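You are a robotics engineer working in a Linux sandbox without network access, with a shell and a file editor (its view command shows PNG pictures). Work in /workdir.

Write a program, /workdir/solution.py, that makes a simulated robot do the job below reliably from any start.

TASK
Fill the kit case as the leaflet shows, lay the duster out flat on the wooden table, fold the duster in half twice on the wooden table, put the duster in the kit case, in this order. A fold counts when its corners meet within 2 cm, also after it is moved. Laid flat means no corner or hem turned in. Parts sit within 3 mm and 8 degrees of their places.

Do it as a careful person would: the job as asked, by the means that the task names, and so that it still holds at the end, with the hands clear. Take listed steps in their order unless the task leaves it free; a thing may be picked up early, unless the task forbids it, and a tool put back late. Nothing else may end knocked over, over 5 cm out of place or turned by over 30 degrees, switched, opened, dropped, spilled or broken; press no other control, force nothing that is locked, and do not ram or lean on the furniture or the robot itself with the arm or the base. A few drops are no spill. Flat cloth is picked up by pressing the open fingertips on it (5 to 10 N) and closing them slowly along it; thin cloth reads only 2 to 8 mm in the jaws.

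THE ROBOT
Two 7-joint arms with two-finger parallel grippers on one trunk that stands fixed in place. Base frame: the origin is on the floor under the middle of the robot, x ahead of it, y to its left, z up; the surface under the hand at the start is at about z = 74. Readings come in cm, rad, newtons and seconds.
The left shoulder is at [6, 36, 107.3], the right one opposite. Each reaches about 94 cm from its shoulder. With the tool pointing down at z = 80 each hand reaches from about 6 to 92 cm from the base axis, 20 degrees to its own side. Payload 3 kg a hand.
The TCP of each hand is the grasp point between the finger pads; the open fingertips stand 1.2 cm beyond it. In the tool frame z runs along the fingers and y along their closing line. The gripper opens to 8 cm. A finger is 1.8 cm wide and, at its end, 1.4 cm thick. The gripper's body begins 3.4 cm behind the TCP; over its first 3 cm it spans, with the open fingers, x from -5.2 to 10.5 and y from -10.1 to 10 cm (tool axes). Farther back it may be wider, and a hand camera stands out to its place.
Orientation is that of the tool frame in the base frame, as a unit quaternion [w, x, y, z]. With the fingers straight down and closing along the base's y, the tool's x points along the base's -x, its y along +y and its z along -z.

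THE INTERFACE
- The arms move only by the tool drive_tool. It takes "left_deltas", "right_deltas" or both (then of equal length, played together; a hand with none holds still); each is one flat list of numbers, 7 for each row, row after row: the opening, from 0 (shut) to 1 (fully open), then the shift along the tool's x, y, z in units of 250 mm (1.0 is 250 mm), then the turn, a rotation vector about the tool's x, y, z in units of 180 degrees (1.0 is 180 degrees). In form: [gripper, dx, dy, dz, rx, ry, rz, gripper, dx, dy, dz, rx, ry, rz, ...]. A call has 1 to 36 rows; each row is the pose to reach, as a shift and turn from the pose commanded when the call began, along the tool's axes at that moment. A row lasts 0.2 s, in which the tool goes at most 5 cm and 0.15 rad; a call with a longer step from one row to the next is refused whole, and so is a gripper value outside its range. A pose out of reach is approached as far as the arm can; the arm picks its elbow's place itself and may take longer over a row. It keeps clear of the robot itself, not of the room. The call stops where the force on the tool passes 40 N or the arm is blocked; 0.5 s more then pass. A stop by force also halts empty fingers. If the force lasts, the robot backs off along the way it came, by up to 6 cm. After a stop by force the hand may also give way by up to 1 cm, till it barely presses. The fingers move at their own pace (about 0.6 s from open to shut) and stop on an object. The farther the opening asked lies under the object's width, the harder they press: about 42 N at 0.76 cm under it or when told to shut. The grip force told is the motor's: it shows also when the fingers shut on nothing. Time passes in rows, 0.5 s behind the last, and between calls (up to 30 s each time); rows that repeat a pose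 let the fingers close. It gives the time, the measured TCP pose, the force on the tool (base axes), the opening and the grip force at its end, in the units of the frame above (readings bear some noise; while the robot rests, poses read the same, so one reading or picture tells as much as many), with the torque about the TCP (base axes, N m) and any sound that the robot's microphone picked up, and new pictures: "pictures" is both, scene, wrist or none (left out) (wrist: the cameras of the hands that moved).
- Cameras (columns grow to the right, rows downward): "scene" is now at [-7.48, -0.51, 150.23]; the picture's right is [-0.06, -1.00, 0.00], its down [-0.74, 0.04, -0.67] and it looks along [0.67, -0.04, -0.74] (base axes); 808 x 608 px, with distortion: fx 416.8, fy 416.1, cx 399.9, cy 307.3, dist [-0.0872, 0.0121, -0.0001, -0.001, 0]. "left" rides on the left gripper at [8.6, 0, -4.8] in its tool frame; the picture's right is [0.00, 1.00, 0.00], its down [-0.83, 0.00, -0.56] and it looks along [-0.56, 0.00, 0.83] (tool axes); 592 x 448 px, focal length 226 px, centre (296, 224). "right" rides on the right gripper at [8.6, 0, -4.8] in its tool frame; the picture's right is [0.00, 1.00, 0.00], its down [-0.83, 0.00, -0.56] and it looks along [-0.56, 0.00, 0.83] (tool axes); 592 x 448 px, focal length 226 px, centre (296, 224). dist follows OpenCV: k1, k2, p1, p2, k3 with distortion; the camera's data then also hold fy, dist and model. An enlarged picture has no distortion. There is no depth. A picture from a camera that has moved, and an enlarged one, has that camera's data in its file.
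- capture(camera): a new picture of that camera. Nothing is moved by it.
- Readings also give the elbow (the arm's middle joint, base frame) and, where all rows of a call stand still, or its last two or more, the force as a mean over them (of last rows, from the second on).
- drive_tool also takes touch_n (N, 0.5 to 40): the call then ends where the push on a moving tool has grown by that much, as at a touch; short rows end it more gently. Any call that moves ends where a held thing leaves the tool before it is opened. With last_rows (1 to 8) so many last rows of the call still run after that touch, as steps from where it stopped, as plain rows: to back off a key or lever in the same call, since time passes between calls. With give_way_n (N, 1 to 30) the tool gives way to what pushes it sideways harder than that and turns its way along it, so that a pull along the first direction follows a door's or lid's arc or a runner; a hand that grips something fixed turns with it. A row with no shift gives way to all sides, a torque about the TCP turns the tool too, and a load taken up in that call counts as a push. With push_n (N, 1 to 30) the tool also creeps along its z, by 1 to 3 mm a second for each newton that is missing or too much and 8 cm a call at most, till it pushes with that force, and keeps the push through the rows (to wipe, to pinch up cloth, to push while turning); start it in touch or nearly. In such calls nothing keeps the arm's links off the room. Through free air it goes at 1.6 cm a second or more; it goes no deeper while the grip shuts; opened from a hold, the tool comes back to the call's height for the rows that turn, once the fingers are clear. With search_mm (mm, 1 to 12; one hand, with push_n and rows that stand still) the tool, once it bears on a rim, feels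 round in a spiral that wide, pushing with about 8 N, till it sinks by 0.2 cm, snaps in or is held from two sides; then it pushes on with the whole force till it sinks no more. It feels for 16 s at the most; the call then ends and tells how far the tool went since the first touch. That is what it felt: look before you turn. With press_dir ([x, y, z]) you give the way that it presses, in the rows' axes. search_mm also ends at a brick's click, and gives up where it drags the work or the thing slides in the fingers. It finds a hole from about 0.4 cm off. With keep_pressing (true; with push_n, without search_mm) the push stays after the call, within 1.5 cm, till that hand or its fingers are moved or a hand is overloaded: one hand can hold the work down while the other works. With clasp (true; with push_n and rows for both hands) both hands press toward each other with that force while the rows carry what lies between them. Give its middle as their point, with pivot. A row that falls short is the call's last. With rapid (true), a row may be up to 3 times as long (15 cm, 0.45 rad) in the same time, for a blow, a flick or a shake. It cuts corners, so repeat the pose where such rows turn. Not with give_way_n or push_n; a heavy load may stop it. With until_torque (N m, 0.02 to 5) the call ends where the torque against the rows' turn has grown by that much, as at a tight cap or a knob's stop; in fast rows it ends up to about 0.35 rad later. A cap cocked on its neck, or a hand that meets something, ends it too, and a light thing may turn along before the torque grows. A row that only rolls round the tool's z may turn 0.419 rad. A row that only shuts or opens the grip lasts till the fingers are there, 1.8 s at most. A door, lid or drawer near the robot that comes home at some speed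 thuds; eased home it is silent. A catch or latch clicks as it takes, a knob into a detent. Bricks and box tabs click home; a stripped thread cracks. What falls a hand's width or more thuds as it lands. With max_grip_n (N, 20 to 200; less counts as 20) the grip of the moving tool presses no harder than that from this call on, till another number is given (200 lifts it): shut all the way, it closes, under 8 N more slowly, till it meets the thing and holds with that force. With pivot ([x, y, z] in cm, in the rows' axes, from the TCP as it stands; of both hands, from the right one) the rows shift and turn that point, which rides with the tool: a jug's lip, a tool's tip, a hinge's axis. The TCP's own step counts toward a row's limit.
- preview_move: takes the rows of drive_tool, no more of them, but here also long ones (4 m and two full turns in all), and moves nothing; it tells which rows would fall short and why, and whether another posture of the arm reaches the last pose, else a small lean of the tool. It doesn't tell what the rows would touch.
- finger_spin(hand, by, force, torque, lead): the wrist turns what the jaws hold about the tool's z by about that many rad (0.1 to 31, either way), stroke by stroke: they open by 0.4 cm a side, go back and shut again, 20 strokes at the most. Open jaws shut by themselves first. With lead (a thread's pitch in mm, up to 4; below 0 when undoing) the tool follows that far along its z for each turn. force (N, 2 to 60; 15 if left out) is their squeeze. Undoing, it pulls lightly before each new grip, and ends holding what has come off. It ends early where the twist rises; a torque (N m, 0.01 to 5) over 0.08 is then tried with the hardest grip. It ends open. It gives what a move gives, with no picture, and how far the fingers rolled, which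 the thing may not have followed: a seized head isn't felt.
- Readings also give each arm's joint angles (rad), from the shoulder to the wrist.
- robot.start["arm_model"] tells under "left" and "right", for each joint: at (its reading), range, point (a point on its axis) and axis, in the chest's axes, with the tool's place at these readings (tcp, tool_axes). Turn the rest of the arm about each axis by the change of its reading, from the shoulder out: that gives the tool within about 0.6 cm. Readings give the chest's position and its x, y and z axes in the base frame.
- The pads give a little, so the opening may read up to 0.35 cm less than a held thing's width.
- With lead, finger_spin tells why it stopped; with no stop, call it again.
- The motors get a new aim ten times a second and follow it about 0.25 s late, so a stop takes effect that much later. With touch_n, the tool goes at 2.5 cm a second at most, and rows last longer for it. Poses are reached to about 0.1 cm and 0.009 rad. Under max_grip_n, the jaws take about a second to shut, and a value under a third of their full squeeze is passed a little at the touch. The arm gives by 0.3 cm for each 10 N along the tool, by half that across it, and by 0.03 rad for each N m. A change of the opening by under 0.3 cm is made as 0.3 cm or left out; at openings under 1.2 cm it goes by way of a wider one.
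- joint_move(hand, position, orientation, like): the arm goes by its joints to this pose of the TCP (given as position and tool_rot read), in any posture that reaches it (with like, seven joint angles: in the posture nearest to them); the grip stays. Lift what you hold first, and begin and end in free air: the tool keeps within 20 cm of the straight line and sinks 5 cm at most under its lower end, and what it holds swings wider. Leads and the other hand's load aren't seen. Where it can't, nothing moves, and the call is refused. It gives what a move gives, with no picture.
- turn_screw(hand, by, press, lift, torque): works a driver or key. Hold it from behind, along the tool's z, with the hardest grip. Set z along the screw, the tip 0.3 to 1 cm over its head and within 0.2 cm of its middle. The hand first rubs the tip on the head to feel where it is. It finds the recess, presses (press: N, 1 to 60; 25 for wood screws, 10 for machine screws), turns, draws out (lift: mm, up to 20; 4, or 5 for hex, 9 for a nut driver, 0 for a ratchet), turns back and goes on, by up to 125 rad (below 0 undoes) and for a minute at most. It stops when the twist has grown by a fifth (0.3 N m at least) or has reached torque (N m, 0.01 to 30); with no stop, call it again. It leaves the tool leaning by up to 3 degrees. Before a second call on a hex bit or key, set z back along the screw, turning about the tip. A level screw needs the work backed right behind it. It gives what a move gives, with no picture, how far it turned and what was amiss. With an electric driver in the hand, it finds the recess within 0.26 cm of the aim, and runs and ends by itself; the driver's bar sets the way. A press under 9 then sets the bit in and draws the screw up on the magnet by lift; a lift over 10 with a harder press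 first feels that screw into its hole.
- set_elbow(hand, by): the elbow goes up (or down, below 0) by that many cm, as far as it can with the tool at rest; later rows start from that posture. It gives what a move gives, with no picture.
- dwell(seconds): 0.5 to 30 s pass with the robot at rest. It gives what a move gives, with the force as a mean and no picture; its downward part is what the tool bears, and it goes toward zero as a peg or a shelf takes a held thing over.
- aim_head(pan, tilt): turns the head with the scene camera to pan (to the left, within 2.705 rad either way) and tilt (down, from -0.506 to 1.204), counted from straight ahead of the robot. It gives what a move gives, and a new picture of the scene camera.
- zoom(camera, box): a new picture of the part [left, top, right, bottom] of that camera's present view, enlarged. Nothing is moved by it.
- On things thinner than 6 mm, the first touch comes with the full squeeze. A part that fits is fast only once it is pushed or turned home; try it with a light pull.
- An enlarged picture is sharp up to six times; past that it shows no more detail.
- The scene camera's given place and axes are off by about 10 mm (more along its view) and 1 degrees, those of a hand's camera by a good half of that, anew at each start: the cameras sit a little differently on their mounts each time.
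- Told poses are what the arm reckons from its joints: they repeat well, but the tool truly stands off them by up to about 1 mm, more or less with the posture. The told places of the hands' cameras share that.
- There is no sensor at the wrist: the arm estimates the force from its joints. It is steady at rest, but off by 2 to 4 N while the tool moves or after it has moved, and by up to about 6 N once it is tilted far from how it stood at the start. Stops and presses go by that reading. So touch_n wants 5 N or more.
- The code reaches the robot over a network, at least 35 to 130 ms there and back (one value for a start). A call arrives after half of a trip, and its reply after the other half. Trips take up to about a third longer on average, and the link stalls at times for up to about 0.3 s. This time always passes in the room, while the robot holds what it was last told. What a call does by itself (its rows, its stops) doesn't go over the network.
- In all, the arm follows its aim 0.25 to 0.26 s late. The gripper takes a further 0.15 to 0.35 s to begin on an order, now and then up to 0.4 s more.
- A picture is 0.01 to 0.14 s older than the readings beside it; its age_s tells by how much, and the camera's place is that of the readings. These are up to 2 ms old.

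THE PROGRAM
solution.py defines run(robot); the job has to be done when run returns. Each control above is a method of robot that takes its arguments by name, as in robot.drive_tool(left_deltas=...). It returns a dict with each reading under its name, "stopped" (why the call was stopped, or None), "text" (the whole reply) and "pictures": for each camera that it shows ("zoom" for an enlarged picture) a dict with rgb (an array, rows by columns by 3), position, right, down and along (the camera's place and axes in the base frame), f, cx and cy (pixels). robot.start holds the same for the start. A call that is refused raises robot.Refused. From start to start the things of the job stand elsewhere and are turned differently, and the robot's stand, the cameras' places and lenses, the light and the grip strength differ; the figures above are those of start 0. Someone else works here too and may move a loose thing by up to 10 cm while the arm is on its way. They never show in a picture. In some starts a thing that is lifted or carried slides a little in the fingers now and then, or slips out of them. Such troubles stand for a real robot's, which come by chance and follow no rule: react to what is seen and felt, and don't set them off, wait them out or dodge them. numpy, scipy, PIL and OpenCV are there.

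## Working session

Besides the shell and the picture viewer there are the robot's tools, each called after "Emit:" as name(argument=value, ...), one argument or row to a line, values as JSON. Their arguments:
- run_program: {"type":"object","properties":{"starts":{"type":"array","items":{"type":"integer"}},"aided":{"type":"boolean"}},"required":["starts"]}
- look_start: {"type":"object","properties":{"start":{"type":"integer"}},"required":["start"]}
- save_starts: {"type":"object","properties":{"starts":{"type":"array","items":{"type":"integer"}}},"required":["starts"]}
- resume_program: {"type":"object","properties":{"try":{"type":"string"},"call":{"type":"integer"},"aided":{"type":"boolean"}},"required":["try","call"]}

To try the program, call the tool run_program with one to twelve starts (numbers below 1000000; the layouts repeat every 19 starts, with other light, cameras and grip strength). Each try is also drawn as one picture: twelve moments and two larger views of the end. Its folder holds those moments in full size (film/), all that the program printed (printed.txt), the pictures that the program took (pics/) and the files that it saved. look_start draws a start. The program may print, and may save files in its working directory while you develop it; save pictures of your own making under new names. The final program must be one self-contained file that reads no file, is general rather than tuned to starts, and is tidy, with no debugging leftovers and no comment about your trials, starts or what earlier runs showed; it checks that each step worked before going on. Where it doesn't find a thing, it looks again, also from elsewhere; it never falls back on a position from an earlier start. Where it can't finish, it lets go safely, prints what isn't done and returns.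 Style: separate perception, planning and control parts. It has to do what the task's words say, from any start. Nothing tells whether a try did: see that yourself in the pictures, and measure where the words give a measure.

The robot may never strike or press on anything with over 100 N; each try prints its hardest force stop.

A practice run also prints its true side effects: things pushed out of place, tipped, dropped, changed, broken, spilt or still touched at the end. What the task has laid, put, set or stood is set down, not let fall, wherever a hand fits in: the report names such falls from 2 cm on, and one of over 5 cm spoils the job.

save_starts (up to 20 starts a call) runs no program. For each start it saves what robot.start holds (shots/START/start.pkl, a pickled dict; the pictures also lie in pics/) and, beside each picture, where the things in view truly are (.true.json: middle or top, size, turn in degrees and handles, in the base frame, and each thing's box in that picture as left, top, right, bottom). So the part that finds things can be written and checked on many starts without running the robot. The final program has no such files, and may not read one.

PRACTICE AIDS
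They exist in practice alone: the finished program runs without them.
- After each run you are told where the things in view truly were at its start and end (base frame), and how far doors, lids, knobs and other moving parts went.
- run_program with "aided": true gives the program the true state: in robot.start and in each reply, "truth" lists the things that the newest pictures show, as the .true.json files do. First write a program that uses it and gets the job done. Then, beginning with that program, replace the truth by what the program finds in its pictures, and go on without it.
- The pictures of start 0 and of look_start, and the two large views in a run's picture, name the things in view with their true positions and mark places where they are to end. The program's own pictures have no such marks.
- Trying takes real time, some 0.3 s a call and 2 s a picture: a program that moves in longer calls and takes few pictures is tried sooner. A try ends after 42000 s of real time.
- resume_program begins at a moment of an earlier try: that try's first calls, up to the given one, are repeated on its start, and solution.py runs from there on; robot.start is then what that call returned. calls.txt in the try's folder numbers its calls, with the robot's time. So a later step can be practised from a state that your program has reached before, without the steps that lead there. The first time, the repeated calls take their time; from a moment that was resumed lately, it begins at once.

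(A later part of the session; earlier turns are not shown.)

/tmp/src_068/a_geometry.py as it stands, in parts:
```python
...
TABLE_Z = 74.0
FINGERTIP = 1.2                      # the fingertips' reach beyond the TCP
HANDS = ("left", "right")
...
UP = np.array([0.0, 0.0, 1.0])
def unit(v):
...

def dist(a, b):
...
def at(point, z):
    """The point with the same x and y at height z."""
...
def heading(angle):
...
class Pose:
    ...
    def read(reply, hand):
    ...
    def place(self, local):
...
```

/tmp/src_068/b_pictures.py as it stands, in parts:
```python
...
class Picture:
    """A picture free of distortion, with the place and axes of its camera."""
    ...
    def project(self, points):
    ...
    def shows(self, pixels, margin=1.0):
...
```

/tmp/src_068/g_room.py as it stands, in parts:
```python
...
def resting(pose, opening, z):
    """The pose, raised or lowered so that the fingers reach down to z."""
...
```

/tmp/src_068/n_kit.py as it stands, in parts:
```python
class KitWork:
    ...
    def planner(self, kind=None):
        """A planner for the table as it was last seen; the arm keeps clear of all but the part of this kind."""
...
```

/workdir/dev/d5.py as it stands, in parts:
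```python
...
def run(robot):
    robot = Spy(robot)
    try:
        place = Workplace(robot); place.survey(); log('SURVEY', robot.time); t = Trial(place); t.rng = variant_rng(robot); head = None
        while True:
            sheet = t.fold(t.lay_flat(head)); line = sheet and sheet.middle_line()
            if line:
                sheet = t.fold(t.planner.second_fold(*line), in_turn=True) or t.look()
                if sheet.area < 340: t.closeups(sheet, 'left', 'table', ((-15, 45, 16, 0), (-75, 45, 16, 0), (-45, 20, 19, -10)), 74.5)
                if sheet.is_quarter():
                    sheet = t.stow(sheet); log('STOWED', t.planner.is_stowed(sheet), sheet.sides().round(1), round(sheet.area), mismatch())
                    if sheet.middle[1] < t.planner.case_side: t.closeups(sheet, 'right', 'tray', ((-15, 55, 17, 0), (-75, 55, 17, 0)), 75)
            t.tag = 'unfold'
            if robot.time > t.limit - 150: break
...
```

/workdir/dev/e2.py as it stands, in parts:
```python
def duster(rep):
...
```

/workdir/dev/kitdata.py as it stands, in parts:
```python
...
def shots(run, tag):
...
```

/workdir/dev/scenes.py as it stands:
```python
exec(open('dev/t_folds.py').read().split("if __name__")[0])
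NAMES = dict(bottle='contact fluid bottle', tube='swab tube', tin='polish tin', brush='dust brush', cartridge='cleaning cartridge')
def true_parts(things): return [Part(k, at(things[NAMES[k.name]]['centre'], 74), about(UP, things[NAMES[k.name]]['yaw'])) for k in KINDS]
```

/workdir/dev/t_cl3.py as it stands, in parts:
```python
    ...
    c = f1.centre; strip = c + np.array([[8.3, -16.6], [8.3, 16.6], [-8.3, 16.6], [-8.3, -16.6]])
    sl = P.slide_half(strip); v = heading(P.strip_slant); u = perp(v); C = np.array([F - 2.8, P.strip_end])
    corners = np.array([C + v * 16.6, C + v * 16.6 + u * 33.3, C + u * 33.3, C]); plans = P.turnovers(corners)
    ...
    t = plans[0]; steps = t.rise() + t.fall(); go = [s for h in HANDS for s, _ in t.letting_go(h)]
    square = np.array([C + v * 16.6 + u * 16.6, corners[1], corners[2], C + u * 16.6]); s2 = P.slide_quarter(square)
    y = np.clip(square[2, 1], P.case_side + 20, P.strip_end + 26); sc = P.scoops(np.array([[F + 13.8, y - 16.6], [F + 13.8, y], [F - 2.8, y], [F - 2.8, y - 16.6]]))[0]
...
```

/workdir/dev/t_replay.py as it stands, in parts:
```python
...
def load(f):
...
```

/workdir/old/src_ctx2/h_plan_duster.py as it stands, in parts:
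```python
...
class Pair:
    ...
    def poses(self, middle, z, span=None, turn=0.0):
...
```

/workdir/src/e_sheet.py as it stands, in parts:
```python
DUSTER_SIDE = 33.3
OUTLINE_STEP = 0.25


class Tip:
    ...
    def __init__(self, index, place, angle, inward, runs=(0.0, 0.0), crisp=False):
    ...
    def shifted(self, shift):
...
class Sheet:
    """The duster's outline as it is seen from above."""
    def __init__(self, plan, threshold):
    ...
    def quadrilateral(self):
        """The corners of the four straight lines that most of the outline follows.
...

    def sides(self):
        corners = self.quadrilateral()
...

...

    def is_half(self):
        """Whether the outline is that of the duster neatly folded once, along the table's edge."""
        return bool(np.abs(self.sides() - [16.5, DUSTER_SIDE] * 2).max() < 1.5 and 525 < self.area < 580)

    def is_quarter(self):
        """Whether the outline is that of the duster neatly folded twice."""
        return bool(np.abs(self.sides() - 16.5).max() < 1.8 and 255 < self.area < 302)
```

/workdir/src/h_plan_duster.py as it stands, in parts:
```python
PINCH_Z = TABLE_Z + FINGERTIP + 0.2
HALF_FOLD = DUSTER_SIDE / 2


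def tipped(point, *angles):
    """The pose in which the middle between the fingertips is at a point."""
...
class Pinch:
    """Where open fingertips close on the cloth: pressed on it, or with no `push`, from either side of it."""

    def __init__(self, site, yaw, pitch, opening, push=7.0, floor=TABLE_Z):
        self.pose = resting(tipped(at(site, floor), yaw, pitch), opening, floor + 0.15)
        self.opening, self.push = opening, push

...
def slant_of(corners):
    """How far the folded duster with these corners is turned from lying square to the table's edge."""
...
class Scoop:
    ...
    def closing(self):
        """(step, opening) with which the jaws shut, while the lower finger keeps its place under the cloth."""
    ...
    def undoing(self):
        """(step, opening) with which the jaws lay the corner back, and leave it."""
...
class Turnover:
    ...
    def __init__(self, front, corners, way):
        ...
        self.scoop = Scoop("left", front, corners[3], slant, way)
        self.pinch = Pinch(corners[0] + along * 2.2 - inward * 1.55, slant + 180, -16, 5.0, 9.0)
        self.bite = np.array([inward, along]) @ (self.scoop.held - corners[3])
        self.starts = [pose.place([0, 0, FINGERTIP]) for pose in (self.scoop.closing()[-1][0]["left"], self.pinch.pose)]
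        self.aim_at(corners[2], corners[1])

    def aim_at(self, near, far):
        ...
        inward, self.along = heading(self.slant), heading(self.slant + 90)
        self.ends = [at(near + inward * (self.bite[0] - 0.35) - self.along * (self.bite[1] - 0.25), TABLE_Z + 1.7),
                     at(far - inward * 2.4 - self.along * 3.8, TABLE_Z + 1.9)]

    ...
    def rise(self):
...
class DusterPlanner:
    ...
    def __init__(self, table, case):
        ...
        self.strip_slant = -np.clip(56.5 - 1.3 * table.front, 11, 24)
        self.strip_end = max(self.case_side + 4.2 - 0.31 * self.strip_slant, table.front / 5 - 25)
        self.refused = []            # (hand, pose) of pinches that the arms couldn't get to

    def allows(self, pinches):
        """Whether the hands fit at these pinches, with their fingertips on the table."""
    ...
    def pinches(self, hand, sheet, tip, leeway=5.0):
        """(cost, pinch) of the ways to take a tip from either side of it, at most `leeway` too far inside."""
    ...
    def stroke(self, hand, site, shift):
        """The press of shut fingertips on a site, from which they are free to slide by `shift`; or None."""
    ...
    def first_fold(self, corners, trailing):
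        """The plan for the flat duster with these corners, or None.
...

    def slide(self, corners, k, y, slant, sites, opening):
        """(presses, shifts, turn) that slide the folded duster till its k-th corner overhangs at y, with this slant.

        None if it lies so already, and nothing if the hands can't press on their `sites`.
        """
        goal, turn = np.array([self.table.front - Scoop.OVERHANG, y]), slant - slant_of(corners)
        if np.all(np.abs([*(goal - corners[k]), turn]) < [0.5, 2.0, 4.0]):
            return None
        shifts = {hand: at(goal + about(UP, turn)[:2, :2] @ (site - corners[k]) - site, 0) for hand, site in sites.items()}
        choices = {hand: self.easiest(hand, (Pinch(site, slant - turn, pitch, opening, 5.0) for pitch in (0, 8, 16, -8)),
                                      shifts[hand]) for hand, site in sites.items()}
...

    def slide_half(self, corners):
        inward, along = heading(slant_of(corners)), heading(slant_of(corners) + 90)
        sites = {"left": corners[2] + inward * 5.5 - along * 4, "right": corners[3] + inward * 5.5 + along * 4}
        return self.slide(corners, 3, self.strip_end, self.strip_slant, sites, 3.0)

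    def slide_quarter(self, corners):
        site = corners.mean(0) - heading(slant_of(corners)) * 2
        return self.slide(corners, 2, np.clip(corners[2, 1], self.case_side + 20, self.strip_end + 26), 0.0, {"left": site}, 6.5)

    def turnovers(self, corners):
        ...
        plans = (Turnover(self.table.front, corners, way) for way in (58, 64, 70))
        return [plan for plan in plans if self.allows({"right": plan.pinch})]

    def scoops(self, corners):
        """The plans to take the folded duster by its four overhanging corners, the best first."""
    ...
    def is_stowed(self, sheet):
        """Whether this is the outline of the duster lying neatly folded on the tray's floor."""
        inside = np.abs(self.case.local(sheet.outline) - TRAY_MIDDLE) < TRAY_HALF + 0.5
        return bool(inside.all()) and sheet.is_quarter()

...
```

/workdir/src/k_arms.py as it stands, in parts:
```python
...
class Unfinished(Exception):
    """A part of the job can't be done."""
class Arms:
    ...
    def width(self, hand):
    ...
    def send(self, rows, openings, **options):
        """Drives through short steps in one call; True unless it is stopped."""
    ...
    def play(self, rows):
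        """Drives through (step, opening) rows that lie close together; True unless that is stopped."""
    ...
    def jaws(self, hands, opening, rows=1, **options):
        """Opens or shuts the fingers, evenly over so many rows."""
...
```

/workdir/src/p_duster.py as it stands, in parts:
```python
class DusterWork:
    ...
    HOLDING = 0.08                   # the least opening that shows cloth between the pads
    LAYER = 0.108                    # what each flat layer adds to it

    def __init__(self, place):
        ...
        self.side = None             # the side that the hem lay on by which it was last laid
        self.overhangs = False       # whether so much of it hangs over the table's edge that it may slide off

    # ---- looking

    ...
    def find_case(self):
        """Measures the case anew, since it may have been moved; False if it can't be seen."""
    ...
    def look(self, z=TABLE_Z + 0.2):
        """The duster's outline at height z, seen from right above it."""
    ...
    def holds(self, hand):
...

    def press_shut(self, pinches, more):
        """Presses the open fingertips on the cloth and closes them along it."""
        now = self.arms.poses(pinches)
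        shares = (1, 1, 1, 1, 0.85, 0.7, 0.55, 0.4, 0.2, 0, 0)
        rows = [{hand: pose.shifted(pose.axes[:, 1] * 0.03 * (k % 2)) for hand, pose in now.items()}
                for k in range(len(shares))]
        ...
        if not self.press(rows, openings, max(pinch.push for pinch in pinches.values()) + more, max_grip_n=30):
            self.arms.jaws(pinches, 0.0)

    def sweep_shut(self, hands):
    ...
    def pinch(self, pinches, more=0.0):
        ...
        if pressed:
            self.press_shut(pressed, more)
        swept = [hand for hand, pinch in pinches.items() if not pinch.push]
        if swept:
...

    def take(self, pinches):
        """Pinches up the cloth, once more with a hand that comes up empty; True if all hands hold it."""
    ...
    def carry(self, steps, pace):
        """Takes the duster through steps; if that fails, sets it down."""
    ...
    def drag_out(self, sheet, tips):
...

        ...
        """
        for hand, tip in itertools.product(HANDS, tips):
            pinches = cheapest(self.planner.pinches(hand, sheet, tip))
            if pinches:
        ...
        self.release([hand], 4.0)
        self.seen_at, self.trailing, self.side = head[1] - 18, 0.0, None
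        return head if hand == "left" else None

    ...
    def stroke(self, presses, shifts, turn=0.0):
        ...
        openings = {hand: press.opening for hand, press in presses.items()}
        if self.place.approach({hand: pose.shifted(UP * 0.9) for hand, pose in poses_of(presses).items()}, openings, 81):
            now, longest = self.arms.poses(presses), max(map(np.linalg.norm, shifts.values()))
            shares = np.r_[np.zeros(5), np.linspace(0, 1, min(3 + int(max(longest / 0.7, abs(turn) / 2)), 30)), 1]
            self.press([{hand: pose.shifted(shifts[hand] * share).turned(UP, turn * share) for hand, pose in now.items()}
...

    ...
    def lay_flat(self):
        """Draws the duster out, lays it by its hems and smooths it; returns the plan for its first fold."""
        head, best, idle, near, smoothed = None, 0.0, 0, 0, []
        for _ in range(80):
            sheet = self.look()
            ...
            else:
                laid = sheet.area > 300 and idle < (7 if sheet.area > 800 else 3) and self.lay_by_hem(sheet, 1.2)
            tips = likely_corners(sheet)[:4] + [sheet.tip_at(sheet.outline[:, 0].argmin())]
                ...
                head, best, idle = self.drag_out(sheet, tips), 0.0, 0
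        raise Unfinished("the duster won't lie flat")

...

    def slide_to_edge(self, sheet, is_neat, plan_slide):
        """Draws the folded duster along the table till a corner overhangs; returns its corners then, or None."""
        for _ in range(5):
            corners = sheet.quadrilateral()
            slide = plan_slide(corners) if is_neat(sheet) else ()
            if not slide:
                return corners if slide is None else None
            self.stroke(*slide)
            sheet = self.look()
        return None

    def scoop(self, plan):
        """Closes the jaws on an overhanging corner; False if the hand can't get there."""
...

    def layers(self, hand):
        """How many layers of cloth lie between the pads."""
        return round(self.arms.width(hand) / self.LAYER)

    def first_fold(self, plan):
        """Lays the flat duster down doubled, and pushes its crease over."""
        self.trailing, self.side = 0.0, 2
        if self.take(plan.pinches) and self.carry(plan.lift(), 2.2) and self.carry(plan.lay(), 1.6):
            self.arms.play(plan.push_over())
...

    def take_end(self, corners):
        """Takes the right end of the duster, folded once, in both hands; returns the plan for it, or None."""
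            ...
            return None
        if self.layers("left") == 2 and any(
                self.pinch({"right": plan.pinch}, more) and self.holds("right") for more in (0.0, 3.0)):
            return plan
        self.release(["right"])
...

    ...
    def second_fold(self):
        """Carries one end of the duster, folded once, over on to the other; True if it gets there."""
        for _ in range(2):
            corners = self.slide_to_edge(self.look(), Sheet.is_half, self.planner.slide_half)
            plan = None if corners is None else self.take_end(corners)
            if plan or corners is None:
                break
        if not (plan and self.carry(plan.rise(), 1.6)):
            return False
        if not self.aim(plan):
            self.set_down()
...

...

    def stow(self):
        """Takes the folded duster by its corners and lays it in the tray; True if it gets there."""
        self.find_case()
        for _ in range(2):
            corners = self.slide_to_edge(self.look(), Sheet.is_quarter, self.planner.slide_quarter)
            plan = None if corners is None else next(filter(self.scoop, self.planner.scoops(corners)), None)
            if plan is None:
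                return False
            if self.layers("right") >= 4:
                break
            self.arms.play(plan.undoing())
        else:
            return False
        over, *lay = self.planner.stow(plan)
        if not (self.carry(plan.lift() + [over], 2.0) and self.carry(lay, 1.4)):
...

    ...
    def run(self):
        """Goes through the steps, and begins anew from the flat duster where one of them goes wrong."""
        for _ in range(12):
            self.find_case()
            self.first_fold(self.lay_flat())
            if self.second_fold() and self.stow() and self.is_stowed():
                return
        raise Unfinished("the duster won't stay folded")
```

```bash
cd /workdir && cp -r src /tmp/src_before_ctx21 && python3 - <<'E'
import re
def sub(path, old, new, count=1):
    s = open(path).read()
    assert s.count(old) >= 1, (path, old)
    assert count != 1 or s.count(old) == 1, ('many', path, old)
    open(path, 'w').write(s.replace(old, new))
H, P, E = 'src/h_plan_duster.py', 'src/p_duster.py', 'src/e_sheet.py'
sub(H, 'HALF_FOLD = DUSTER_SIDE / 2\n', '')
sub(E, 'OUTLINE_STEP = 0.25\n', 'HALF_FOLD = DUSTER_SIDE / 2\nOUTLINE_STEP = 0.25\n')
sub(H, '''    def __init__(self, site, yaw, pitch, opening, push=7.0, floor=TABLE_Z):
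        self.pose = resting(tipped(at(site, floor), yaw, pitch), opening, floor + 0.15)''',
'''    def __init__(self, site, yaw, pitch, opening, push=7.0, floor=TABLE_Z, roll=0.0):
        self.pose = resting(tipped(at(site, floor), yaw, pitch, roll), opening, floor + 0.15)''')
sub(H, '''        self.pinch = Pinch(corners[0] + along * 2.2 - inward * 1.55, slant + 180, -16, 5.0, 9.0)
''', '''        self.pinches = [Pinch(corners[0] + along * 2.2 - inward * 1.55, slant + 180, -16, 5.0, 9.0, roll=roll)
                        for roll in (-3, -5, 0)]
''')
sub(H, '''        self.starts = [pose.place([0, 0, FINGERTIP]) for pose in (self.scoop.closing()[-1][0]["left"], self.pinch.pose)]
''', '''        self.starts = [pose.place([0, 0, FINGERTIP])
                       for pose in (self.scoop.closing()[-1][0]["left"], self.pinches[-1].pose)]
''')
sub(H, '(self.bite[0] - 0.35)', '(self.bite[0] - 0.95)')
sub(H, 'self.allows({"right": plan.pinch})', 'self.allows({"right": plan.pinches[0]})')
sub(H, '''max(self.case_side + 4.2 - 0.31 * self.strip_slant, table.front / 5 - 25)''',
 '''max(self.case_side + 4.2 - 0.31 * self.strip_slant,
                             np.interp(table.front, (25, 30, 45), (-12, -18, -16)))''')
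sub(H, 'def slide(self, corners, k, y, slant, sites, opening):', 'def slide(self, corners, k, y, slant, sites, opening, leeway):')
sub(H, '''        None if it lies so already, and nothing if the hands can't press on their `sites`.''',
 '''        None if it lies so within `leeway`, and nothing if the hands can't press on their `sites`.''')
sub(H, '< [0.5, 2.0, 4.0]):', '< leeway * np.array([1, 3.5, 6])):')
sub(H, 'Pinch(site, slant - turn, pitch, opening, 5.0)', 'Pinch(site, slant - turn, pitch, opening)')
sub(H, 'def slide_half(self, corners):', 'def slide_half(self, corners, leeway):')
sub(H, 'self.strip_slant, sites, 3.0)', 'self.strip_slant, sites, 3.0, leeway)')
sub(H, '''    def slide_quarter(self, corners):
        site = corners.mean(0) - heading(slant_of(corners)) * 2
        return self.slide(corners, 2, np.clip(corners[2, 1], self.case_side + 20, self.strip_end + 26), 0.0, {"left": site}, 6.5)''',
'''    def slide_quarter(self, corners, leeway):
        site = corners.mean(0) - heading(slant_of(corners)) * 2
        y = np.clip(corners[2, 1], self.case_side + 20, self.strip_end + 26)
        return self.slide(corners, 2, y, 0.0, {"left": site}, 6.5, leeway)''')
sub(H, '''        return bool(inside.all()) and sheet.is_quarter()''', '''        return bool(inside.all()) and sheet.is_quarter(0.7)''')
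sub(E, '''        return bool(np.abs(self.sides() - [16.5, DUSTER_SIDE] * 2).max() < 1.5 and 525 < self.area < 580)

    def is_quarter(self):
        """Whether the outline is that of the duster neatly folded twice."""
        return bool(np.abs(self.sides() - 16.5).max() < 1.8 and 255 < self.area < 302)''',
'''        return self.measures([16.0, 32.5, 16.0, 32.5, 535], [17.1, 34.1, 17.1, 34.2, 572])

    def is_quarter(self, squeeze=0.0):
        """Whether the outline is that of the duster neatly folded twice, and pushed together by `squeeze` at most."""
        return self.measures([16.2 - squeeze] * 4 + [274 - 9 * squeeze], [17.3] * 4 + [291])''')
sub(E, '''    def is_half(self):''', '''    def measures(self, least, most):
        """Whether the right, far, left and near side and the area lie between these bounds."""
        sizes = np.r_[self.sides(), self.area]
        return bool(np.all((sizes > least) & (sizes < most)))

    def is_half(self):''')
sub(E, '''    def sides(self):''', '''    def folded_corners(self):
        """The corners of the folded duster. The near ones are reckoned from the far, since they may droop."""
        corners = self.quadrilateral()
        for far, near in ((0, 3), (1, 2)):
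            corners[near] = corners[far] + unit(corners[near] - corners[far]) * HALF_FOLD
        return corners

    def sides(self):''')

sub(P, '''    LAYER = 0.108                    # what each flat layer adds to it
''', '''    PATIENCE = 7200                  # seconds after which the duster isn't begun anew
''')
sub(P, '''        self.overhangs = False       # whether so much of it hangs over the table's edge that it may slide off
''', '''        self.overhangs = False       # whether so much of it hangs over the table's edge that it may slide off
        self.folded = False          # whether it has been folded since it was last drawn out
''')
sub(P, '''    def press_shut(self, pinches, more):
        """Presses the open fingertips on the cloth and closes them along it."""
        now = self.arms.poses(pinches)
        shares = (1, 1, 1, 1, 0.85, 0.7, 0.55, 0.4, 0.2, 0, 0)
''', '''    def knead(self, pinches, shares, more=0.0):
        """Presses the fingertips on the cloth, and moves them along it through these shares of their opening."""
        now = self.arms.poses(pinches)
''')
sub(P, '''            self.arms.jaws(pinches, 0.0)
''', '''            self.arms.send(rows[:1], openings[-1:])
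''')
sub(P, '''            self.press_shut(pressed, more)
''', '''            self.knead(pressed, (1, 1, 1, 1, 0.85, 0.7, 0.55, 0.4, 0.2, 0, 0), more)
''')
sub(P, '''        for hand, tip in itertools.product(HANDS, tips):
            pinches''', '''        if self.folded:              # farther in, the fingers get the top layer alone
            tips = [tip.shifted(tip.inward * 3.5) for tip in tips]
        for hand, tip in itertools.product(HANDS, tips):
            pinches''')
sub(P, '''        self.seen_at, self.trailing, self.side = head[1] - 18, 0.0, None
''', '''        self.seen_at, self.trailing, self.side, self.folded = head[1] - 18, 0.0, None, False
''')
sub(P, 'pose.shifted(UP * 0.9) for hand', 'pose.shifted(UP * 0.45) for hand')
sub(P, 'np.r_[np.zeros(5), np.linspace', 'np.r_[np.zeros(6), np.linspace')
sub(P, '''        head, best, idle, near, smoothed = None, 0.0, 0, 0, []
        for _ in range(80):''', '''        head, best, idle, near, smoothed = None, 700.0, 3, 0, []
        while self.arms.readings["time"] < self.PATIENCE:''')
sub(P, '(7 if sheet.area > 800 else 3)', '(5 if sheet.area > 800 else 3)')
sub(P, '''    def slide_to_edge(self, sheet, is_neat, plan_slide):
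        """Draws the folded duster along the table till a corner overhangs; returns its corners then, or None."""
        for _ in range(5):
            corners = sheet.quadrilateral()
            slide = plan_slide(corners) if is_neat(sheet) else ()
            if not slide:
                return corners if slide is None else None
            self.stroke(*slide)
            sheet = self.look()
        return None
''', '''    def slide_to_edge(self, sheet, plan_slide):
        """Draws the folded duster along the table till a corner overhangs; returns its corners then, or None."""
        for leeway in (0.6, 0.6, 0.8, 1.2):
            corners = sheet.folded_corners()
            slide = plan_slide(corners, leeway)
            if not slide:
                return corners if slide is None else None
            self.stroke(*slide)
            sheet = self.look()
        return None
''')
sub(P, '''    def layers(self, hand):
        """How many layers of cloth lie between the pads."""
        return round(self.arms.width(hand) / self.LAYER)
''', '''    def grips(self, hand, layers):
        """Whether so many layers of cloth lie flat between the pads."""
        return abs(self.arms.width(hand) - 0.05 - 0.0975 * layers) < 0.06
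''')
sub(P, '''        self.trailing, self.side = 0.0, 2
''', '''        self.trailing, self.side, self.folded = 0.0, 2, True
''')
sub(P, '''    def take_end(self, corners):''', '''    def pinch_crease(self, pinches):
        """Tries the pinches in turn till the right hand has both layers; False if it holds nothing in the end."""
        for pinch in pinches:
            if self.holds("right"):
                self.knead({"right": pinch}, (0, 0, 0, 0, 0.2, 0.4, 0.55, 0.7, 0.85, 1, 1))
            if self.pinch({"right": pinch}) and self.arms.width("right") > 0.45:
                break
        return self.holds("right")

    def take_end(self, corners):''')
sub(P, '''        if self.layers("left") == 2 and any(
                self.pinch({"right": plan.pinch}, more) and self.holds("right") for more in (0.0, 3.0)):
''', '''        if self.grips("left", 2) and self.pinch_crease(plan.pinches):
''')
sub(P, '''        for _ in range(2):
            corners = self.slide_to_edge(self.look(), Sheet.is_half, self.planner.slide_half)
            plan = None if corners is None else self.take_end(corners)
            if plan or corners is None:
                break
        if not (plan and self.carry(plan.rise(), 1.6)):
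            return False
''', '''        plan = self.take_at_edge(Sheet.is_half, self.planner.slide_half, self.take_end)
        if not (plan and self.carry(plan.rise(), 1.6)):
            return False
''')
sub(P, '''    def scoop(self, plan):''', '''    def take_at_edge(self, is_neat, plan_slide, take):
        """Slides the duster to the table's edge if it is neatly folded, and takes it; returns the plan, or None."""
        for attempt in range(2):
            sheet = self.look()
            corners = self.slide_to_edge(sheet, plan_slide) if attempt or is_neat(sheet) else None
            plan = None if corners is None else take(corners)
            if plan or corners is None:
                return plan
        return None

    def scoop(self, plan):''')
sub(P, '''    def stow(self):
        """Takes the folded duster by its corners and lays it in the tray; True if it gets there."""
        self.find_case()
        for _ in range(2):
            corners = self.slide_to_edge(self.look(), Sheet.is_quarter, self.planner.slide_quarter)
            plan = None if corners is None else next(filter(self.scoop, self.planner.scoops(corners)), None)
            if plan is None:
                return False
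            if self.layers("right") >= 4:
                break
            self.arms.play(plan.undoing())
        else:
            return False
''', '''    def take_corners(self, corners):
        """Takes the duster, folded twice, by its four corners; returns the plan for it, or None."""
        self.find_case()
        plan = next(filter(self.scoop, self.planner.scoops(corners)), None)
        if plan is None or self.grips("right", 4):
            return plan
        self.arms.play(plan.undoing())
        return None

    def stow(self):
        """Lays the folded duster in the tray; True if it gets there."""
        plan = self.take_at_edge(Sheet.is_quarter, self.planner.slide_quarter, self.take_corners)
        if plan is None:
            return False
''')
sub(P, '''        for _ in range(12):
            self.find_case()
            self.first_fold(self.lay_flat())
            if self.second_fold() and self.stow() and self.is_stowed():
                return
        raise Unfinished("the duster won't stay folded")''', '''        while True:
            self.find_case()
            self.first_fold(self.lay_flat())
            if self.second_fold() and self.stow() and self.is_stowed():
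                return''')
sub(P, '''raise Unfinished("the duster won't lie flat")''', '''raise Unfinished("the duster won't lie flat and neat")''')
E
sed -i 's/P.slide_half(strip)/P.slide_half(strip, .6)/; s/P.slide_quarter(square)/P.slide_quarter(square, .6)/' dev/t_cl3.py; python3 dev/t_cl3.py; cat /tmp/lie1.txt /tmp/lie2.txt
```

```text
0 F 35 side -23.2 c [14.   1.1] end -15.5 slide True -11.1 scoop str 61 gap 6 bend 16 str [25.3, 61.8] lean -19 clear 1.6 slide2 [-4.7 -5.6] str 56
1 F 35 side -33.1 c [14.  -0.7] end -17.3 slide True -11.0 scoop str 63 gap 6 bend 16 str [26.1, 60.9] lean -19 clear 1.6 slide2 [-4.6 -5.6] str 54
2 F 30 side -28.1 c [14.  -1.3] end -18.0 slide True -17.4 scoop str 62 gap 6 bend 17 str [25.8, 56.7] lean -19 clear 1.6 slide2 [-7.2 -4.3] str 52
3 F 40 side -18.2 c [14.  6.] end -10.6 slide True -11.0 scoop str 58 gap 5 bend 20 str [28.8, 68.8] lean -19 clear 1.6 slide2 [-4.6 -5.6] str 62
4 F 30 side -28.2 c [14.  -1.3] end -18.0 slide True -17.4 scoop str 62 gap 6 bend 17 str [25.8, 56.7] lean -19 clear 1.6 slide2 [-7.2 -4.3] str 52
5 F 30 side -38.1 c [14.  -1.3] end -18.0 slide True -17.4 scoop str 62 gap 6 bend 17 str [25.8, 56.7] lean -19 clear 1.6 slide2 [-7.2 -4.3] str 52
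6 F 40 side -18.2 c [14.   6.1] end -10.6 slide True -11.0 scoop str 58 gap 5 bend 20 str [28.8, 68.8] lean -19 clear 1.6 slide2 [-4.6 -5.6] str 62
7 F 45 side -23.1 c [14.   1.1] end -15.5 slide True -11.0 scoop str 65 gap 3 bend 21 str [34.6, 69.0] lean -18 clear 1.6 slide2 [-4.6 -5.6] str 60
8 F 30 side -18.1 c [14.   8.1] end -8.5 slide True -17.4 scoop str 53 gap 6 bend 18 str [23.3, 63.0] lean -19 clear 1.6 slide2 [-7.2 -4.3] str 61
9 F 40 side -23.0 c [14.   1.3] end -15.4 slide True -11.0 scoop str 62 gap 5 bend 19 str [29.8, 65.7] lean -19 clear 1.6 slide2 [-4.6 -5.6] str 58
10 F 35 side -23.2 c [14.  1.] end -15.6 slide True -11.0 scoop str 61 gap 6 bend 16 str [25.5, 62.0] lean -19 clear 1.6 slide2 [-4.6 -5.6] str 56
11 F 35 side -28.2 c [14.  -0.7] end -17.3 slide True -11.0 scoop str 63 gap 6 bend 16 str [26.1, 60.9] lean -19 clear 1.6 slide2 [-4.6 -5.6] str 54
12 F 30 side -28.0 c [14.  -1.3] end -18.0 slide True -17.4 scoop str 62 gap 6 bend 17 str [25.8, 56.7] lean -19 clear 1.6 slide2 [-7.2 -4.3] str 52
13 F 30 side -37.9 c [14.  -1.3] end -18.0 slide True -17.4 scoop str 62 gap 6 bend 17 str [25.8, 56.7] lean -19 clear 1.6 slide2 [-7.2 -4.3] str 52
15 F 25 side -23.1 c [14.   5.2] end -11.4 slide True -24.0 scoop str 55 gap 7 bend 17 str [23.4, 56.8] lean -19 clear 1.6 slide2 [-9.6 -2.6] str 57
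17 F 25 side -33.1 c [14.   4.6] end -12.0 slide True -24.0 scoop str 55 gap 7 bend 17 str [23.5, 56.4] lean -19 clear 1.6 slide2 [-9.6 -2.6] str 57
```

```bash
cd /workdir && sed -i 's/self.arms.send(rows\[:1\], openings\[-1:\])/self.arms.send([self.arms.poses(pinches)], openings[-1:])/' src/p_duster.py && sleep 200; cat /tmp/lie1.txt /tmp/lie2.txt; pgrep -f t_lie
```

```text
8 tin wall 25.7 case [21. -4.] dir -150 ['tin_ p20>20', 'tin* p-20>70', 'tin p-8>-8'] 4.1
10 cartridge wall 11.2 case [-13. -18.] dir 90 ['car* p-20>70', 'car p0>0'] 0.8
4 bottle wall 15.6 case [  4. -14.] dir 174 ['bot_ p0>0', 'bot* p44>-46', 'bot p0>0'] 3.5
14 cartridge wall 12.8 case [ 14. -17.] dir 162 ['car_ p0>0', 'car* p-20>70', 'car p0>0'] 1.3
3 tube wall 12.1 case [  3. -17.] dir 150 ['tub_ p0>0', 'tub* p-20>70', 'tub p0>0'] 3.9
16 cartridge wall 11.9 case [  9. -17.] dir -102 ['car_ p0>0', 'car* p-20>70', 'car p0>0'] 1.5
13 tin wall 15.0 case [ 10. -14.] dir -162 ['car* p10>10', 'bru* p10>10', 'NONE'] 2.6
0 cartridge wall 19.5 case [ 29. -10.] dir 6 ['NONE'] 0.1
3 tin wall 29.3 case [21. -0.] dir 150 ['NONE'] 0.2
9 brush wall 14.7 case [ 10. -15.] dir -174 ['NONE'] 0.2
16 cartridge wall 8.7 case [ 20. -21.] dir 174 ['NONE'] 0.1
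3 cartridge wall 7.2 case [ -7. -22.] dir -6 ['NONE'] 0.1
1 tube wall 6.0 case [  1. -23.] dir -18 ['bru* p0>0', 'car* p-15>-15', 'tin* p-22>-22', 'NONE'] 3.3
3 bottle wall 14.6 case [ 10. -15.] dir -162 ['tub* p0>0', 'bru* p-8>-8', 'NONE'] 2.9
7 tube wall 32.3 case [20.  3.] dir 102 ['NONE'] 0.1
10 tin wall 3.9 case [-11. -25.] dir -162 ['car* p20>20', 'NONE'] 0.9
0.8571428571428571
15 tube wall 15.6 case [ 16. -14.] dir 30 ['tub* p44>-46', 'tub p0>0'] 5.2
11 cartridge wall 19.2 case [ 27. -10.] dir 162 ['car_ p0>0', 'car* p-20>70', 'car p0>0'] 1.5
3 brush wall 14.0 case [  2. -15.] dir 150 ['bru* p-20>70', 'bru p0>0'] 2.2
12 cartridge wall 13.6 case [ 20. -16.] dir 162 ['car* p-20>70', 'car p0>0'] 1.0
2 tin wall 21.9 case [26. -7.] dir -54 ['tin* p-20>70', 'tin p-8>-8'] 2.7
9 cartridge wall 14.0 case [  4. -15.] dir -174 ['NONE'] 0.1
11 tin wall 6.5 case [ 15. -23.] dir 30 ['bru* p0>0', 'car* p0>0', 'NONE'] 2.0
9 bottle wall 6.8 case [ 22. -23.] dir -30 ['tub* p0>0', 'bru* p0>0', 'NONE'] 4.7
12 cartridge wall 13.4 case [  7. -16.] dir -174 ['NONE'] 0.1
3 cartridge wall 6.0 case [  1. -23.] dir -174 ['NONE'] 0.1
6 tin wall 7.4 case [  4. -22.] dir -150 ['bru* p0>0', 'NONE'] 1.9
17 brush wall 25.7 case [ 4. -4.] dir 102 ['NONE'] 0.3
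7 cartridge wall 4.5 case [  6. -25.] dir -162 ['NONE'] 0.1
2 tube wall 30.5 case [21.  1.] dir -30 ['tin* p0>0', 'NONE'] 1.8
13 tube wall 10.9 case [ -2. -18.] dir -138 ['bru* p0>0', 'NONE'] 2.2
16 brush wall 7.0 case [ 11. -22.] dir 90 ['car* p0>0', 'NONE'] 1.1
15 cartridge wall 8.6 case [-13. -21.] dir 150 ['NONE'] 0.1
4 bottle wall 6.4 case [ -3. -23.] dir -78 ['bru* p-8>-8', 'tin* p-22>-22', 'NONE'] 6.2
0 brush wall 15.1 case [ 12. -14.] dir -174 ['NONE'] 0.2
2 cartridge wall 14.6 case [ -0. -15.] dir 6 ['NONE'] 0.1
11 tin wall 4.1 case [  9. -25.] dir -42 ['bru* p0>0', 'NONE'] 1.8
11 tin wall 5.1 case [ 11. -24.] dir -150 ['bru* p0>0', 'NONE'] 1.4
4 tin wall 6.6 case [ -1. -23.] dir -54 ['bru* p-8>-8', 'NONE'] 5.0
10 cartridge wall 9.6 case [ 12. -20.] dir 162 ['NONE'] 0.1
0.7285714285714285
```

```bash
cd /workdir && cat dev/t_kit.py | head -60; python3 - <<'E'
import glob,pickle,numpy as np,cv2
ims=[]
for f in sorted(glob.glob('runs/05[0-2]_*/shots.pkl')+glob.glob('runs/077_*/shots.pkl')):
    D=pickle.load(open(f,'rb'))
    for s in D['shots']:
        t=s['truth'].get('dust brush')
        if s['tag']=='close' and s['kind']=='brush' and t:
            print(f,t['centre'],t['tilt'],s['picture']['rgb'].shape)
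            if t['tilt']>45 or len(ims)<3: ims.append(cv2.resize(s['picture']['rgb'],(400,400)))
ims=ims[:8]
while len(ims)%4: ims.append(ims[0]*0)
cv2.imwrite('v/a.png',np.vstack([np.hstack(ims[i:i+4]) for i in range(0,len(ims),4)])[...,::-1])
E
```

```text
exec(open('dev/scenes.py').read())
for i in map(int, sys.argv[2:]) if sys.argv[2:] else range(19):
    T, case, things = scene(i); T.right += float(sys.argv[1]); parts = {p.kind: p for p in true_parts(things)}; out = []; t = time.time(); seated = []
    for kind in KINDS:
        for _ in range(4):
            P = KitPlanner(T, case, list(parts.values()), seated, []); plan = P.transfer(parts[kind]) or P.make_way_for(parts[kind])
            if not plan: out.append(kind.name + ' NONE'); break
            k = plan.part.kind; put = plan.part.gripped(plan.grasp).bring(plan.grasp, plan.goal); ob = P.obstacles(k)
            out.append(f"{k.name[:3]}{'' if plan.in_socket else '*'} {wrap(plan.grasp.yaw):.0f}>{wrap(put.yaw):.0f} p{plan.grasp.angles[1]:.0f} c{clearance(ob, plan.grasp, plan.opening):.1f}")
            parts[k] = plan.goal
            if plan.in_socket: break
        del parts[kind]; seated.append(kind)
    print(i, ' | '.join(out), round(time.time() - t))
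runs/050_start114/shots.pkl [64.5, -53.1, 77.8] 0 (448, 592, 3)
runs/050_start114/shots.pkl [66.2, -38.6, 79.2] 0 (448, 592, 3)
runs/050_start115/shots.pkl [52.0, -62.2, 77.8] 0 (448, 592, 3)
runs/050_start115/shots.pkl [66.2, -48.8, 79.2] 0 (448, 592, 3)
runs/050_start116/shots.pkl [58.1, -61.4, 77.8] 0 (448, 592, 3)
runs/050_start116/shots.pkl [61.2, -43.6, 79.2] 0 (448, 592, 3)
runs/050_start117/shots.pkl [57.1, -49.9, 77.8] 0 (448, 592, 3)
runs/050_start117/shots.pkl [71.0, -33.5, 79.2] 0 (448, 592, 3)
runs/050_start119/shots.pkl [48.9, -69.4, 77.8] 0 (448, 592, 3)
runs/050_start120/shots.pkl [59.9, -44.9, 77.8] 0 (448, 592, 3)
runs/050_start120/shots.pkl [71.3, -33.7, 79.2] 0 (448, 592, 3)
runs/050_start121/shots.pkl [65.5, -50.1, 77.8] 0 (448, 592, 3)
runs/050_start121/shots.pkl [76.5, -38.5, 79.2] 0 (448, 592, 3)
runs/050_start123/shots.pkl [71.0, -48.4, 77.8] 0 (448, 592, 3)
runs/050_start127/shots.pkl [45.2, -65.8, 77.8] 0 (448, 592, 3)
runs/050_start127/shots.pkl [61.1, -53.6, 79.2] 0 (448, 592, 3)
runs/050_start129/shots.pkl [43.1, -51.0, 77.8] 0 (448, 592, 3)
runs/050_start129/shots.pkl [55.9, -39.1, 79.2] 0 (448, 592, 3)
runs/050_start132/shots.pkl [71.5, -51.6, 77.8] 0 (448, 592, 3)
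runs/050_start132/shots.pkl [71.6, -33.7, 79.2] 0 (448, 592, 3)
runs/052_start11/shots.pkl [66.8, -57.5, 77.8] 0 (448, 592, 3)
runs/052_start11/shots.pkl [69.4, -40.2, 78.9] 90 (448, 592, 3)
runs/052_start11/shots.pkl [69.4, -40.2, 78.9] 90 (448, 592, 3)
runs/052_start11/shots.pkl [69.4, -40.2, 78.9] 90 (448, 592, 3)
runs/052_start11/shots.pkl [69.4, -40.2, 78.9] 90 (448, 592, 3)
runs/052_start11/shots.pkl [69.4, -40.2, 78.9] 90 (448, 592, 3)
runs/052_start11/shots.pkl [69.4, -40.2, 78.9] 90 (448, 592, 3)
runs/052_start11/shots.pkl [69.4, -40.2, 78.9] 90 (448, 592, 3)
runs/052_start12/shots.pkl [50.9, -59.1, 77.8] 0 (448, 592, 3)
runs/052_start12/shots.pkl [50.9, -59.1, 77.8] 0 (448, 592, 3)
runs/052_start4/shots.pkl [46.2, -54.9, 77.8] 0 (448, 592, 3)
runs/052_start4/shots.pkl [50.0, -35.9, 75.4] 90 (448, 592, 3)
runs/052_start4/shots.pkl [49.8, -13.2, 74.9] 90 (448, 592, 3)
runs/052_start4/shots.pkl [49.8, -13.2, 74.9] 90 (448, 592, 3)
runs/052_start4/shots.pkl [49.8, -13.2, 74.9] 90 (448, 592, 3)
runs/052_start4/shots.pkl [49.8, -13.2, 74.9] 90 (448, 592, 3)
runs/052_start4/shots.pkl [49.8, -13.2, 74.9] 90 (448, 592, 3)
runs/052_start4/shots.pkl [49.8, -13.2, 74.9] 90 (448, 592, 3)
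runs/052_start4/shots.pkl [49.8, -13.2, 74.9] 90 (448, 592, 3)
runs/052_start8/shots.pkl [47.6, -47.9, 77.8] 0 (448, 592, 3)
runs/077_start190/shots.pkl [64.5, -53.1, 77.8] 0 (448, 592, 3)
runs/077_start191/shots.pkl [52.0, -62.2, 77.8] 0 (448, 592, 3)
runs/077_start205/shots.pkl [43.1, -51.0, 77.8] 0 (448, 592, 3)
```

View /workdir/v/a.png

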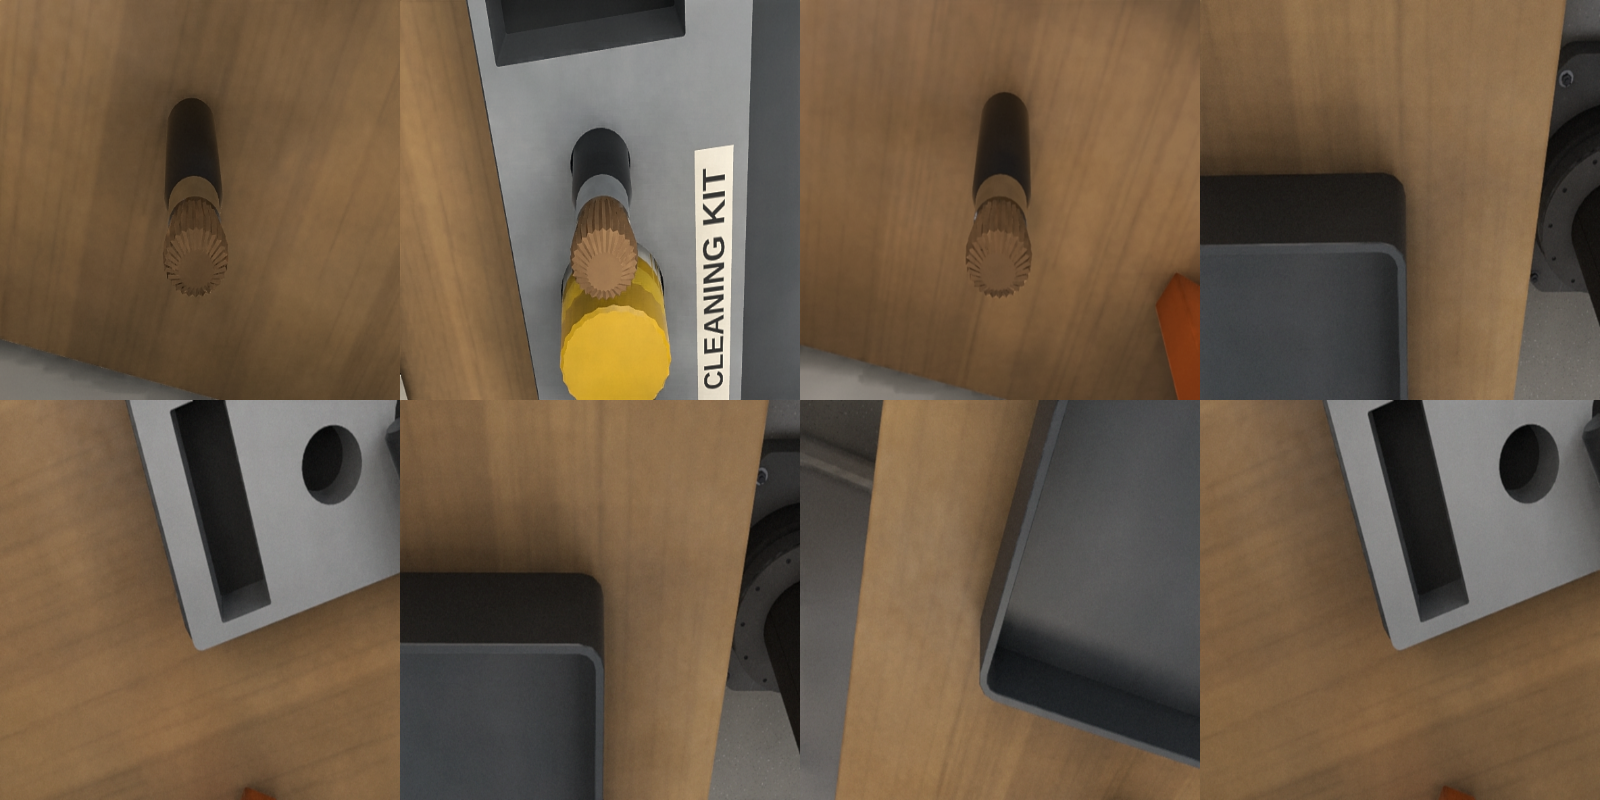

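```bash
cd /workdir && cat > dev/t_brush.py <<'E'
import glob, pickle
for f in sorted(glob.glob('/workdir/src/*.py')): exec(open(f).read())
def pic(d): return Picture(np.float32(d['rgb']), d['position'], d['axes'], d['f'], d['centre'])
ims=[]
for run in ('052_start4','052_start11'):
    D=pickle.load(open(f'runs/{run}/shots.pkl','rb')); n=0
    for s in D['shots']:
        t=s['truth'].get('dust brush')
        if t and t['tilt']>45 and s['tag'] in ('close','over'):
            p=pic(s['picture']); c=p.project(t['centre']); r=p.f*7/dist(p.position,t['centre'])
            if p.shows(c,5) and n<8:
                n+=1; ims.append(cv2.resize(cv2.getRectSubPix(s['picture']['rgb'],(int(2*r),int(2*r)),tuple(map(float,c))),(300,300),interpolation=cv2.INTER_CUBIC)); print(run,s['tag'],t['centre'],t['yaw'],round(r))
while len(ims)%4: ims.append(ims[0]*0)
cv2.imwrite('v/a.png',np.vstack([np.hstack(ims[i:i+4]) for i in range(0,len(ims),4)])[...,::-1])
E
python3 dev/t_brush.py; grep -v "^   #" runs/052_start4/log.txt | cut -c1-200 | sed -n 8,40p
```

```text
052_start4 over [50.0, -35.9, 75.4] -50.0 40
052_start4 over [50.0, -35.9, 75.4] -50.0 36
052_start4 close [50.0, -35.9, 75.4] -50.0 256
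052_start4 over [49.8, -13.2, 74.9] -60.0 28
052_start4 close [49.8, -13.2, 74.9] -60.0 282
052_start4 over [49.8, -13.2, 74.9] -60.0 28
052_start4 over [49.8, -13.2, 74.9] -60.0 37
052_start4 close [49.8, -13.2, 74.9] -60.0 284
052_start11 over [69.4, -40.2, 78.9] 102.0 44
052_start11 over [69.4, -40.2, 78.9] 102.0 36
052_start11 over [69.4, -40.2, 78.9] 102.0 45
052_start11 over [69.4, -40.2, 78.9] 102.0 34
052_start11 over [69.4, -40.2, 78.9] 102.0 44
052_start11 over [69.4, -40.2, 78.9] 102.0 36
052_start11 over [69.4, -40.2, 78.9] 102.0 45
052_start11 over [69.4, -40.2, 78.9] 102.0 44
DROPPED brush
CASE True [ 49.93 -38.99] 0.0 ([50.0, -39.0, 76.0], 0.0)
PARTS 2 views t 75.2 call 55 {'bottle': ([46.1, -61.4], 0, ([-0.04, -0.08, 0.0], 0, 0)), 'tube': ([65.8, -58.2], 0, ([0.03, -0.08, 0.0], 0, 0)), 'tin': ([38.7, -61.4], 0, ([-0.08, 0.0, 0.0], 0, 0)), '
PLAN ('brush', [50.1, -35.9, 75.8], [40.0, 0.0, 0.0], [30.0, 0.0, 0.0], False)
CLOSE brush 0.76 moved [-0.09  0.05  0.  ] err ([0.03, 0.09, -0.05], 90, 0)
TAKE True brush 1.77 1.9
LIFTED brush 1.77 ([0.07, 0.03, 0.0], 90, 0)
HELD brush 1.77 ([0.13, -0.01, 0.04], 90, 0)
DOWN brush [-0.   -0.02 -0.02] [0.5 0.  0.9]
CASE True [ 49.9 -39. ] 0.0 ([50.0, -39.0, 76.0], 0.0)
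PARTS 2 views t 107.2 call 78 {'bottle': ([46.0, -61.4], 0, ([-0.08, -0.14, 0.0], 0, 0)), 'tube': ([65.8, -58.3], 0, ([-0.02, -0.16, 0.0], 0, 0)), 'tin': ([38.7, -61.4], 0, ([-0.1, -0.04, 0.0], 0, 0))
PLAN ('brush', [52.1, -12.0, 75.6], [211.0, -20.0, 0.0], [120.0, 70.0, 0.0], np.False_)
CLOSE brush 0.3 moved [0.07 0.17 0.  ] err ([0.13, 0.0, 0.05], 90, 0)
CASE True [ 49.94 -38.98] -0.0 ([50.0, -39.0, 76.0], 0.0)
PARTS 5 views t 151.2 call 99 {'bottle': ([46.0, -61.3], 0, ([-0.11, 0.01, 0.0], 0, 0)), 'tube': ([65.9, -58.1], 0, ([0.1, -0.03, 0.0], 0, 0)), 'tin': ([38.6, -61.3], 0, ([-0.2, 0.14, 0.0], 0, 0)), 'b
PLAN ('brush', [51.9, -12.0, 75.6], [211.0, -20.0, 0.0], [120.0, 70.0, 0.0], np.False_)
CLOSE brush 0.32 moved [0.24 0.21 0.  ] err ([0.11, 0.02, 0.05], 90, 0)
CASE True [ 49.9  -38.96] 0.0 ([50.0, -39.0, 76.0], 0.0)
PARTS 5 views t 202.6 call 121 {'bottle': ([46.1, -61.3], 0, ([-0.02, -0.01, 0.0], 0, 0)), 'tube': ([65.8, -58.2], 0, ([0.05, -0.09, 0.0], 0, 0)), 'tin': ([38.8, -61.5], 0, ([-0.02, -0.07, 0.0], 0, 0)
PLAN ('brush', [44.8, -16.0, 75.6], [29.0, -20.0, 0.0], [30.0, 70.0, -0.0], np.False_)
CLOSE brush 0.46 moved [-0.9  -0.56  0.  ] err ([-3.63, -2.12, 0.05], 90, 0)
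CASE True [ 49.92 -38.97] -0.0 ([50.0, -39.0, 76.0], 0.0)
PARTS 5 views t 243.1 call 141 {'bottle': ([46.0, -61.3], 0, ([-0.05, 0.01, 0.0], 0, 0)), 'tube': ([65.7, -57.9], 0, ([-0.07, 0.2, 0.0], 0, 0)), 'tin': ([38.6, -61.2], 0, ([-0.16, 0.15, 0.0], 0, 0)), 
PLAN ('brush', [52.1, -12.1, 75.6], [210.0, -20.0, 0.0], [120.0, 70.0, 0.0], np.False_)
CLOSE brush 0.31 moved [0.08 0.26 0.  ] err ([0.14, 0.1, 0.05], 90, 0)
CASE True [ 49.99 -39.  ] 0.1 ([50.0, -39.0, 76.0], 0.0)
PARTS 5 views t 300.8 call 166 {'bottle': ([46.1, -61.2], 0, ([-0.04, 0.07, 0.0], 0, 0)), 'tube': ([65.8, -58.1], 0, ([-0.01, 0.02, 0.0], 0, 0)), 'tin': ([38.7, -61.2], 0, ([-0.14, 0.19, 0.0], 0, 0)),
PLAN ('brush', [52.0, -12.1, 75.6], [211.0, -20.0, 0.0], [120.0, 70.0, -0.0], np.False_)
CLOSE brush 0.32 moved [0.07 0.36 0.  ] err ([0.07, 0.13, 0.05], 90, 0)
CASE True [ 50.   -38.98] 0.1 ([50.0, -39.0, 76.0], 0.0)
PARTS 5 views t 360.4 call 192 {'bottle': ([46.0, -61.3], 0, ([-0.07, -0.01, 0.0], 0, 0)), 'tube': ([65.9, -58.0], 0, ([0.12, 0.1, 0.0], 0, 0)), 'tin': ([38.7, -61.3], 0, ([-0.15, 0.13, 0.0], 0, 0)), 
PLAN ('brush', [52.1, -12.0, 75.6], [211.0, -20.0, 0.0], [120.0, 70.0, -0.0], np.False_)
CLOSE brush 0.39 moved [0.03 0.27 0.  ] err ([0.12, 0.14, 0.05], 90, 0)
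```

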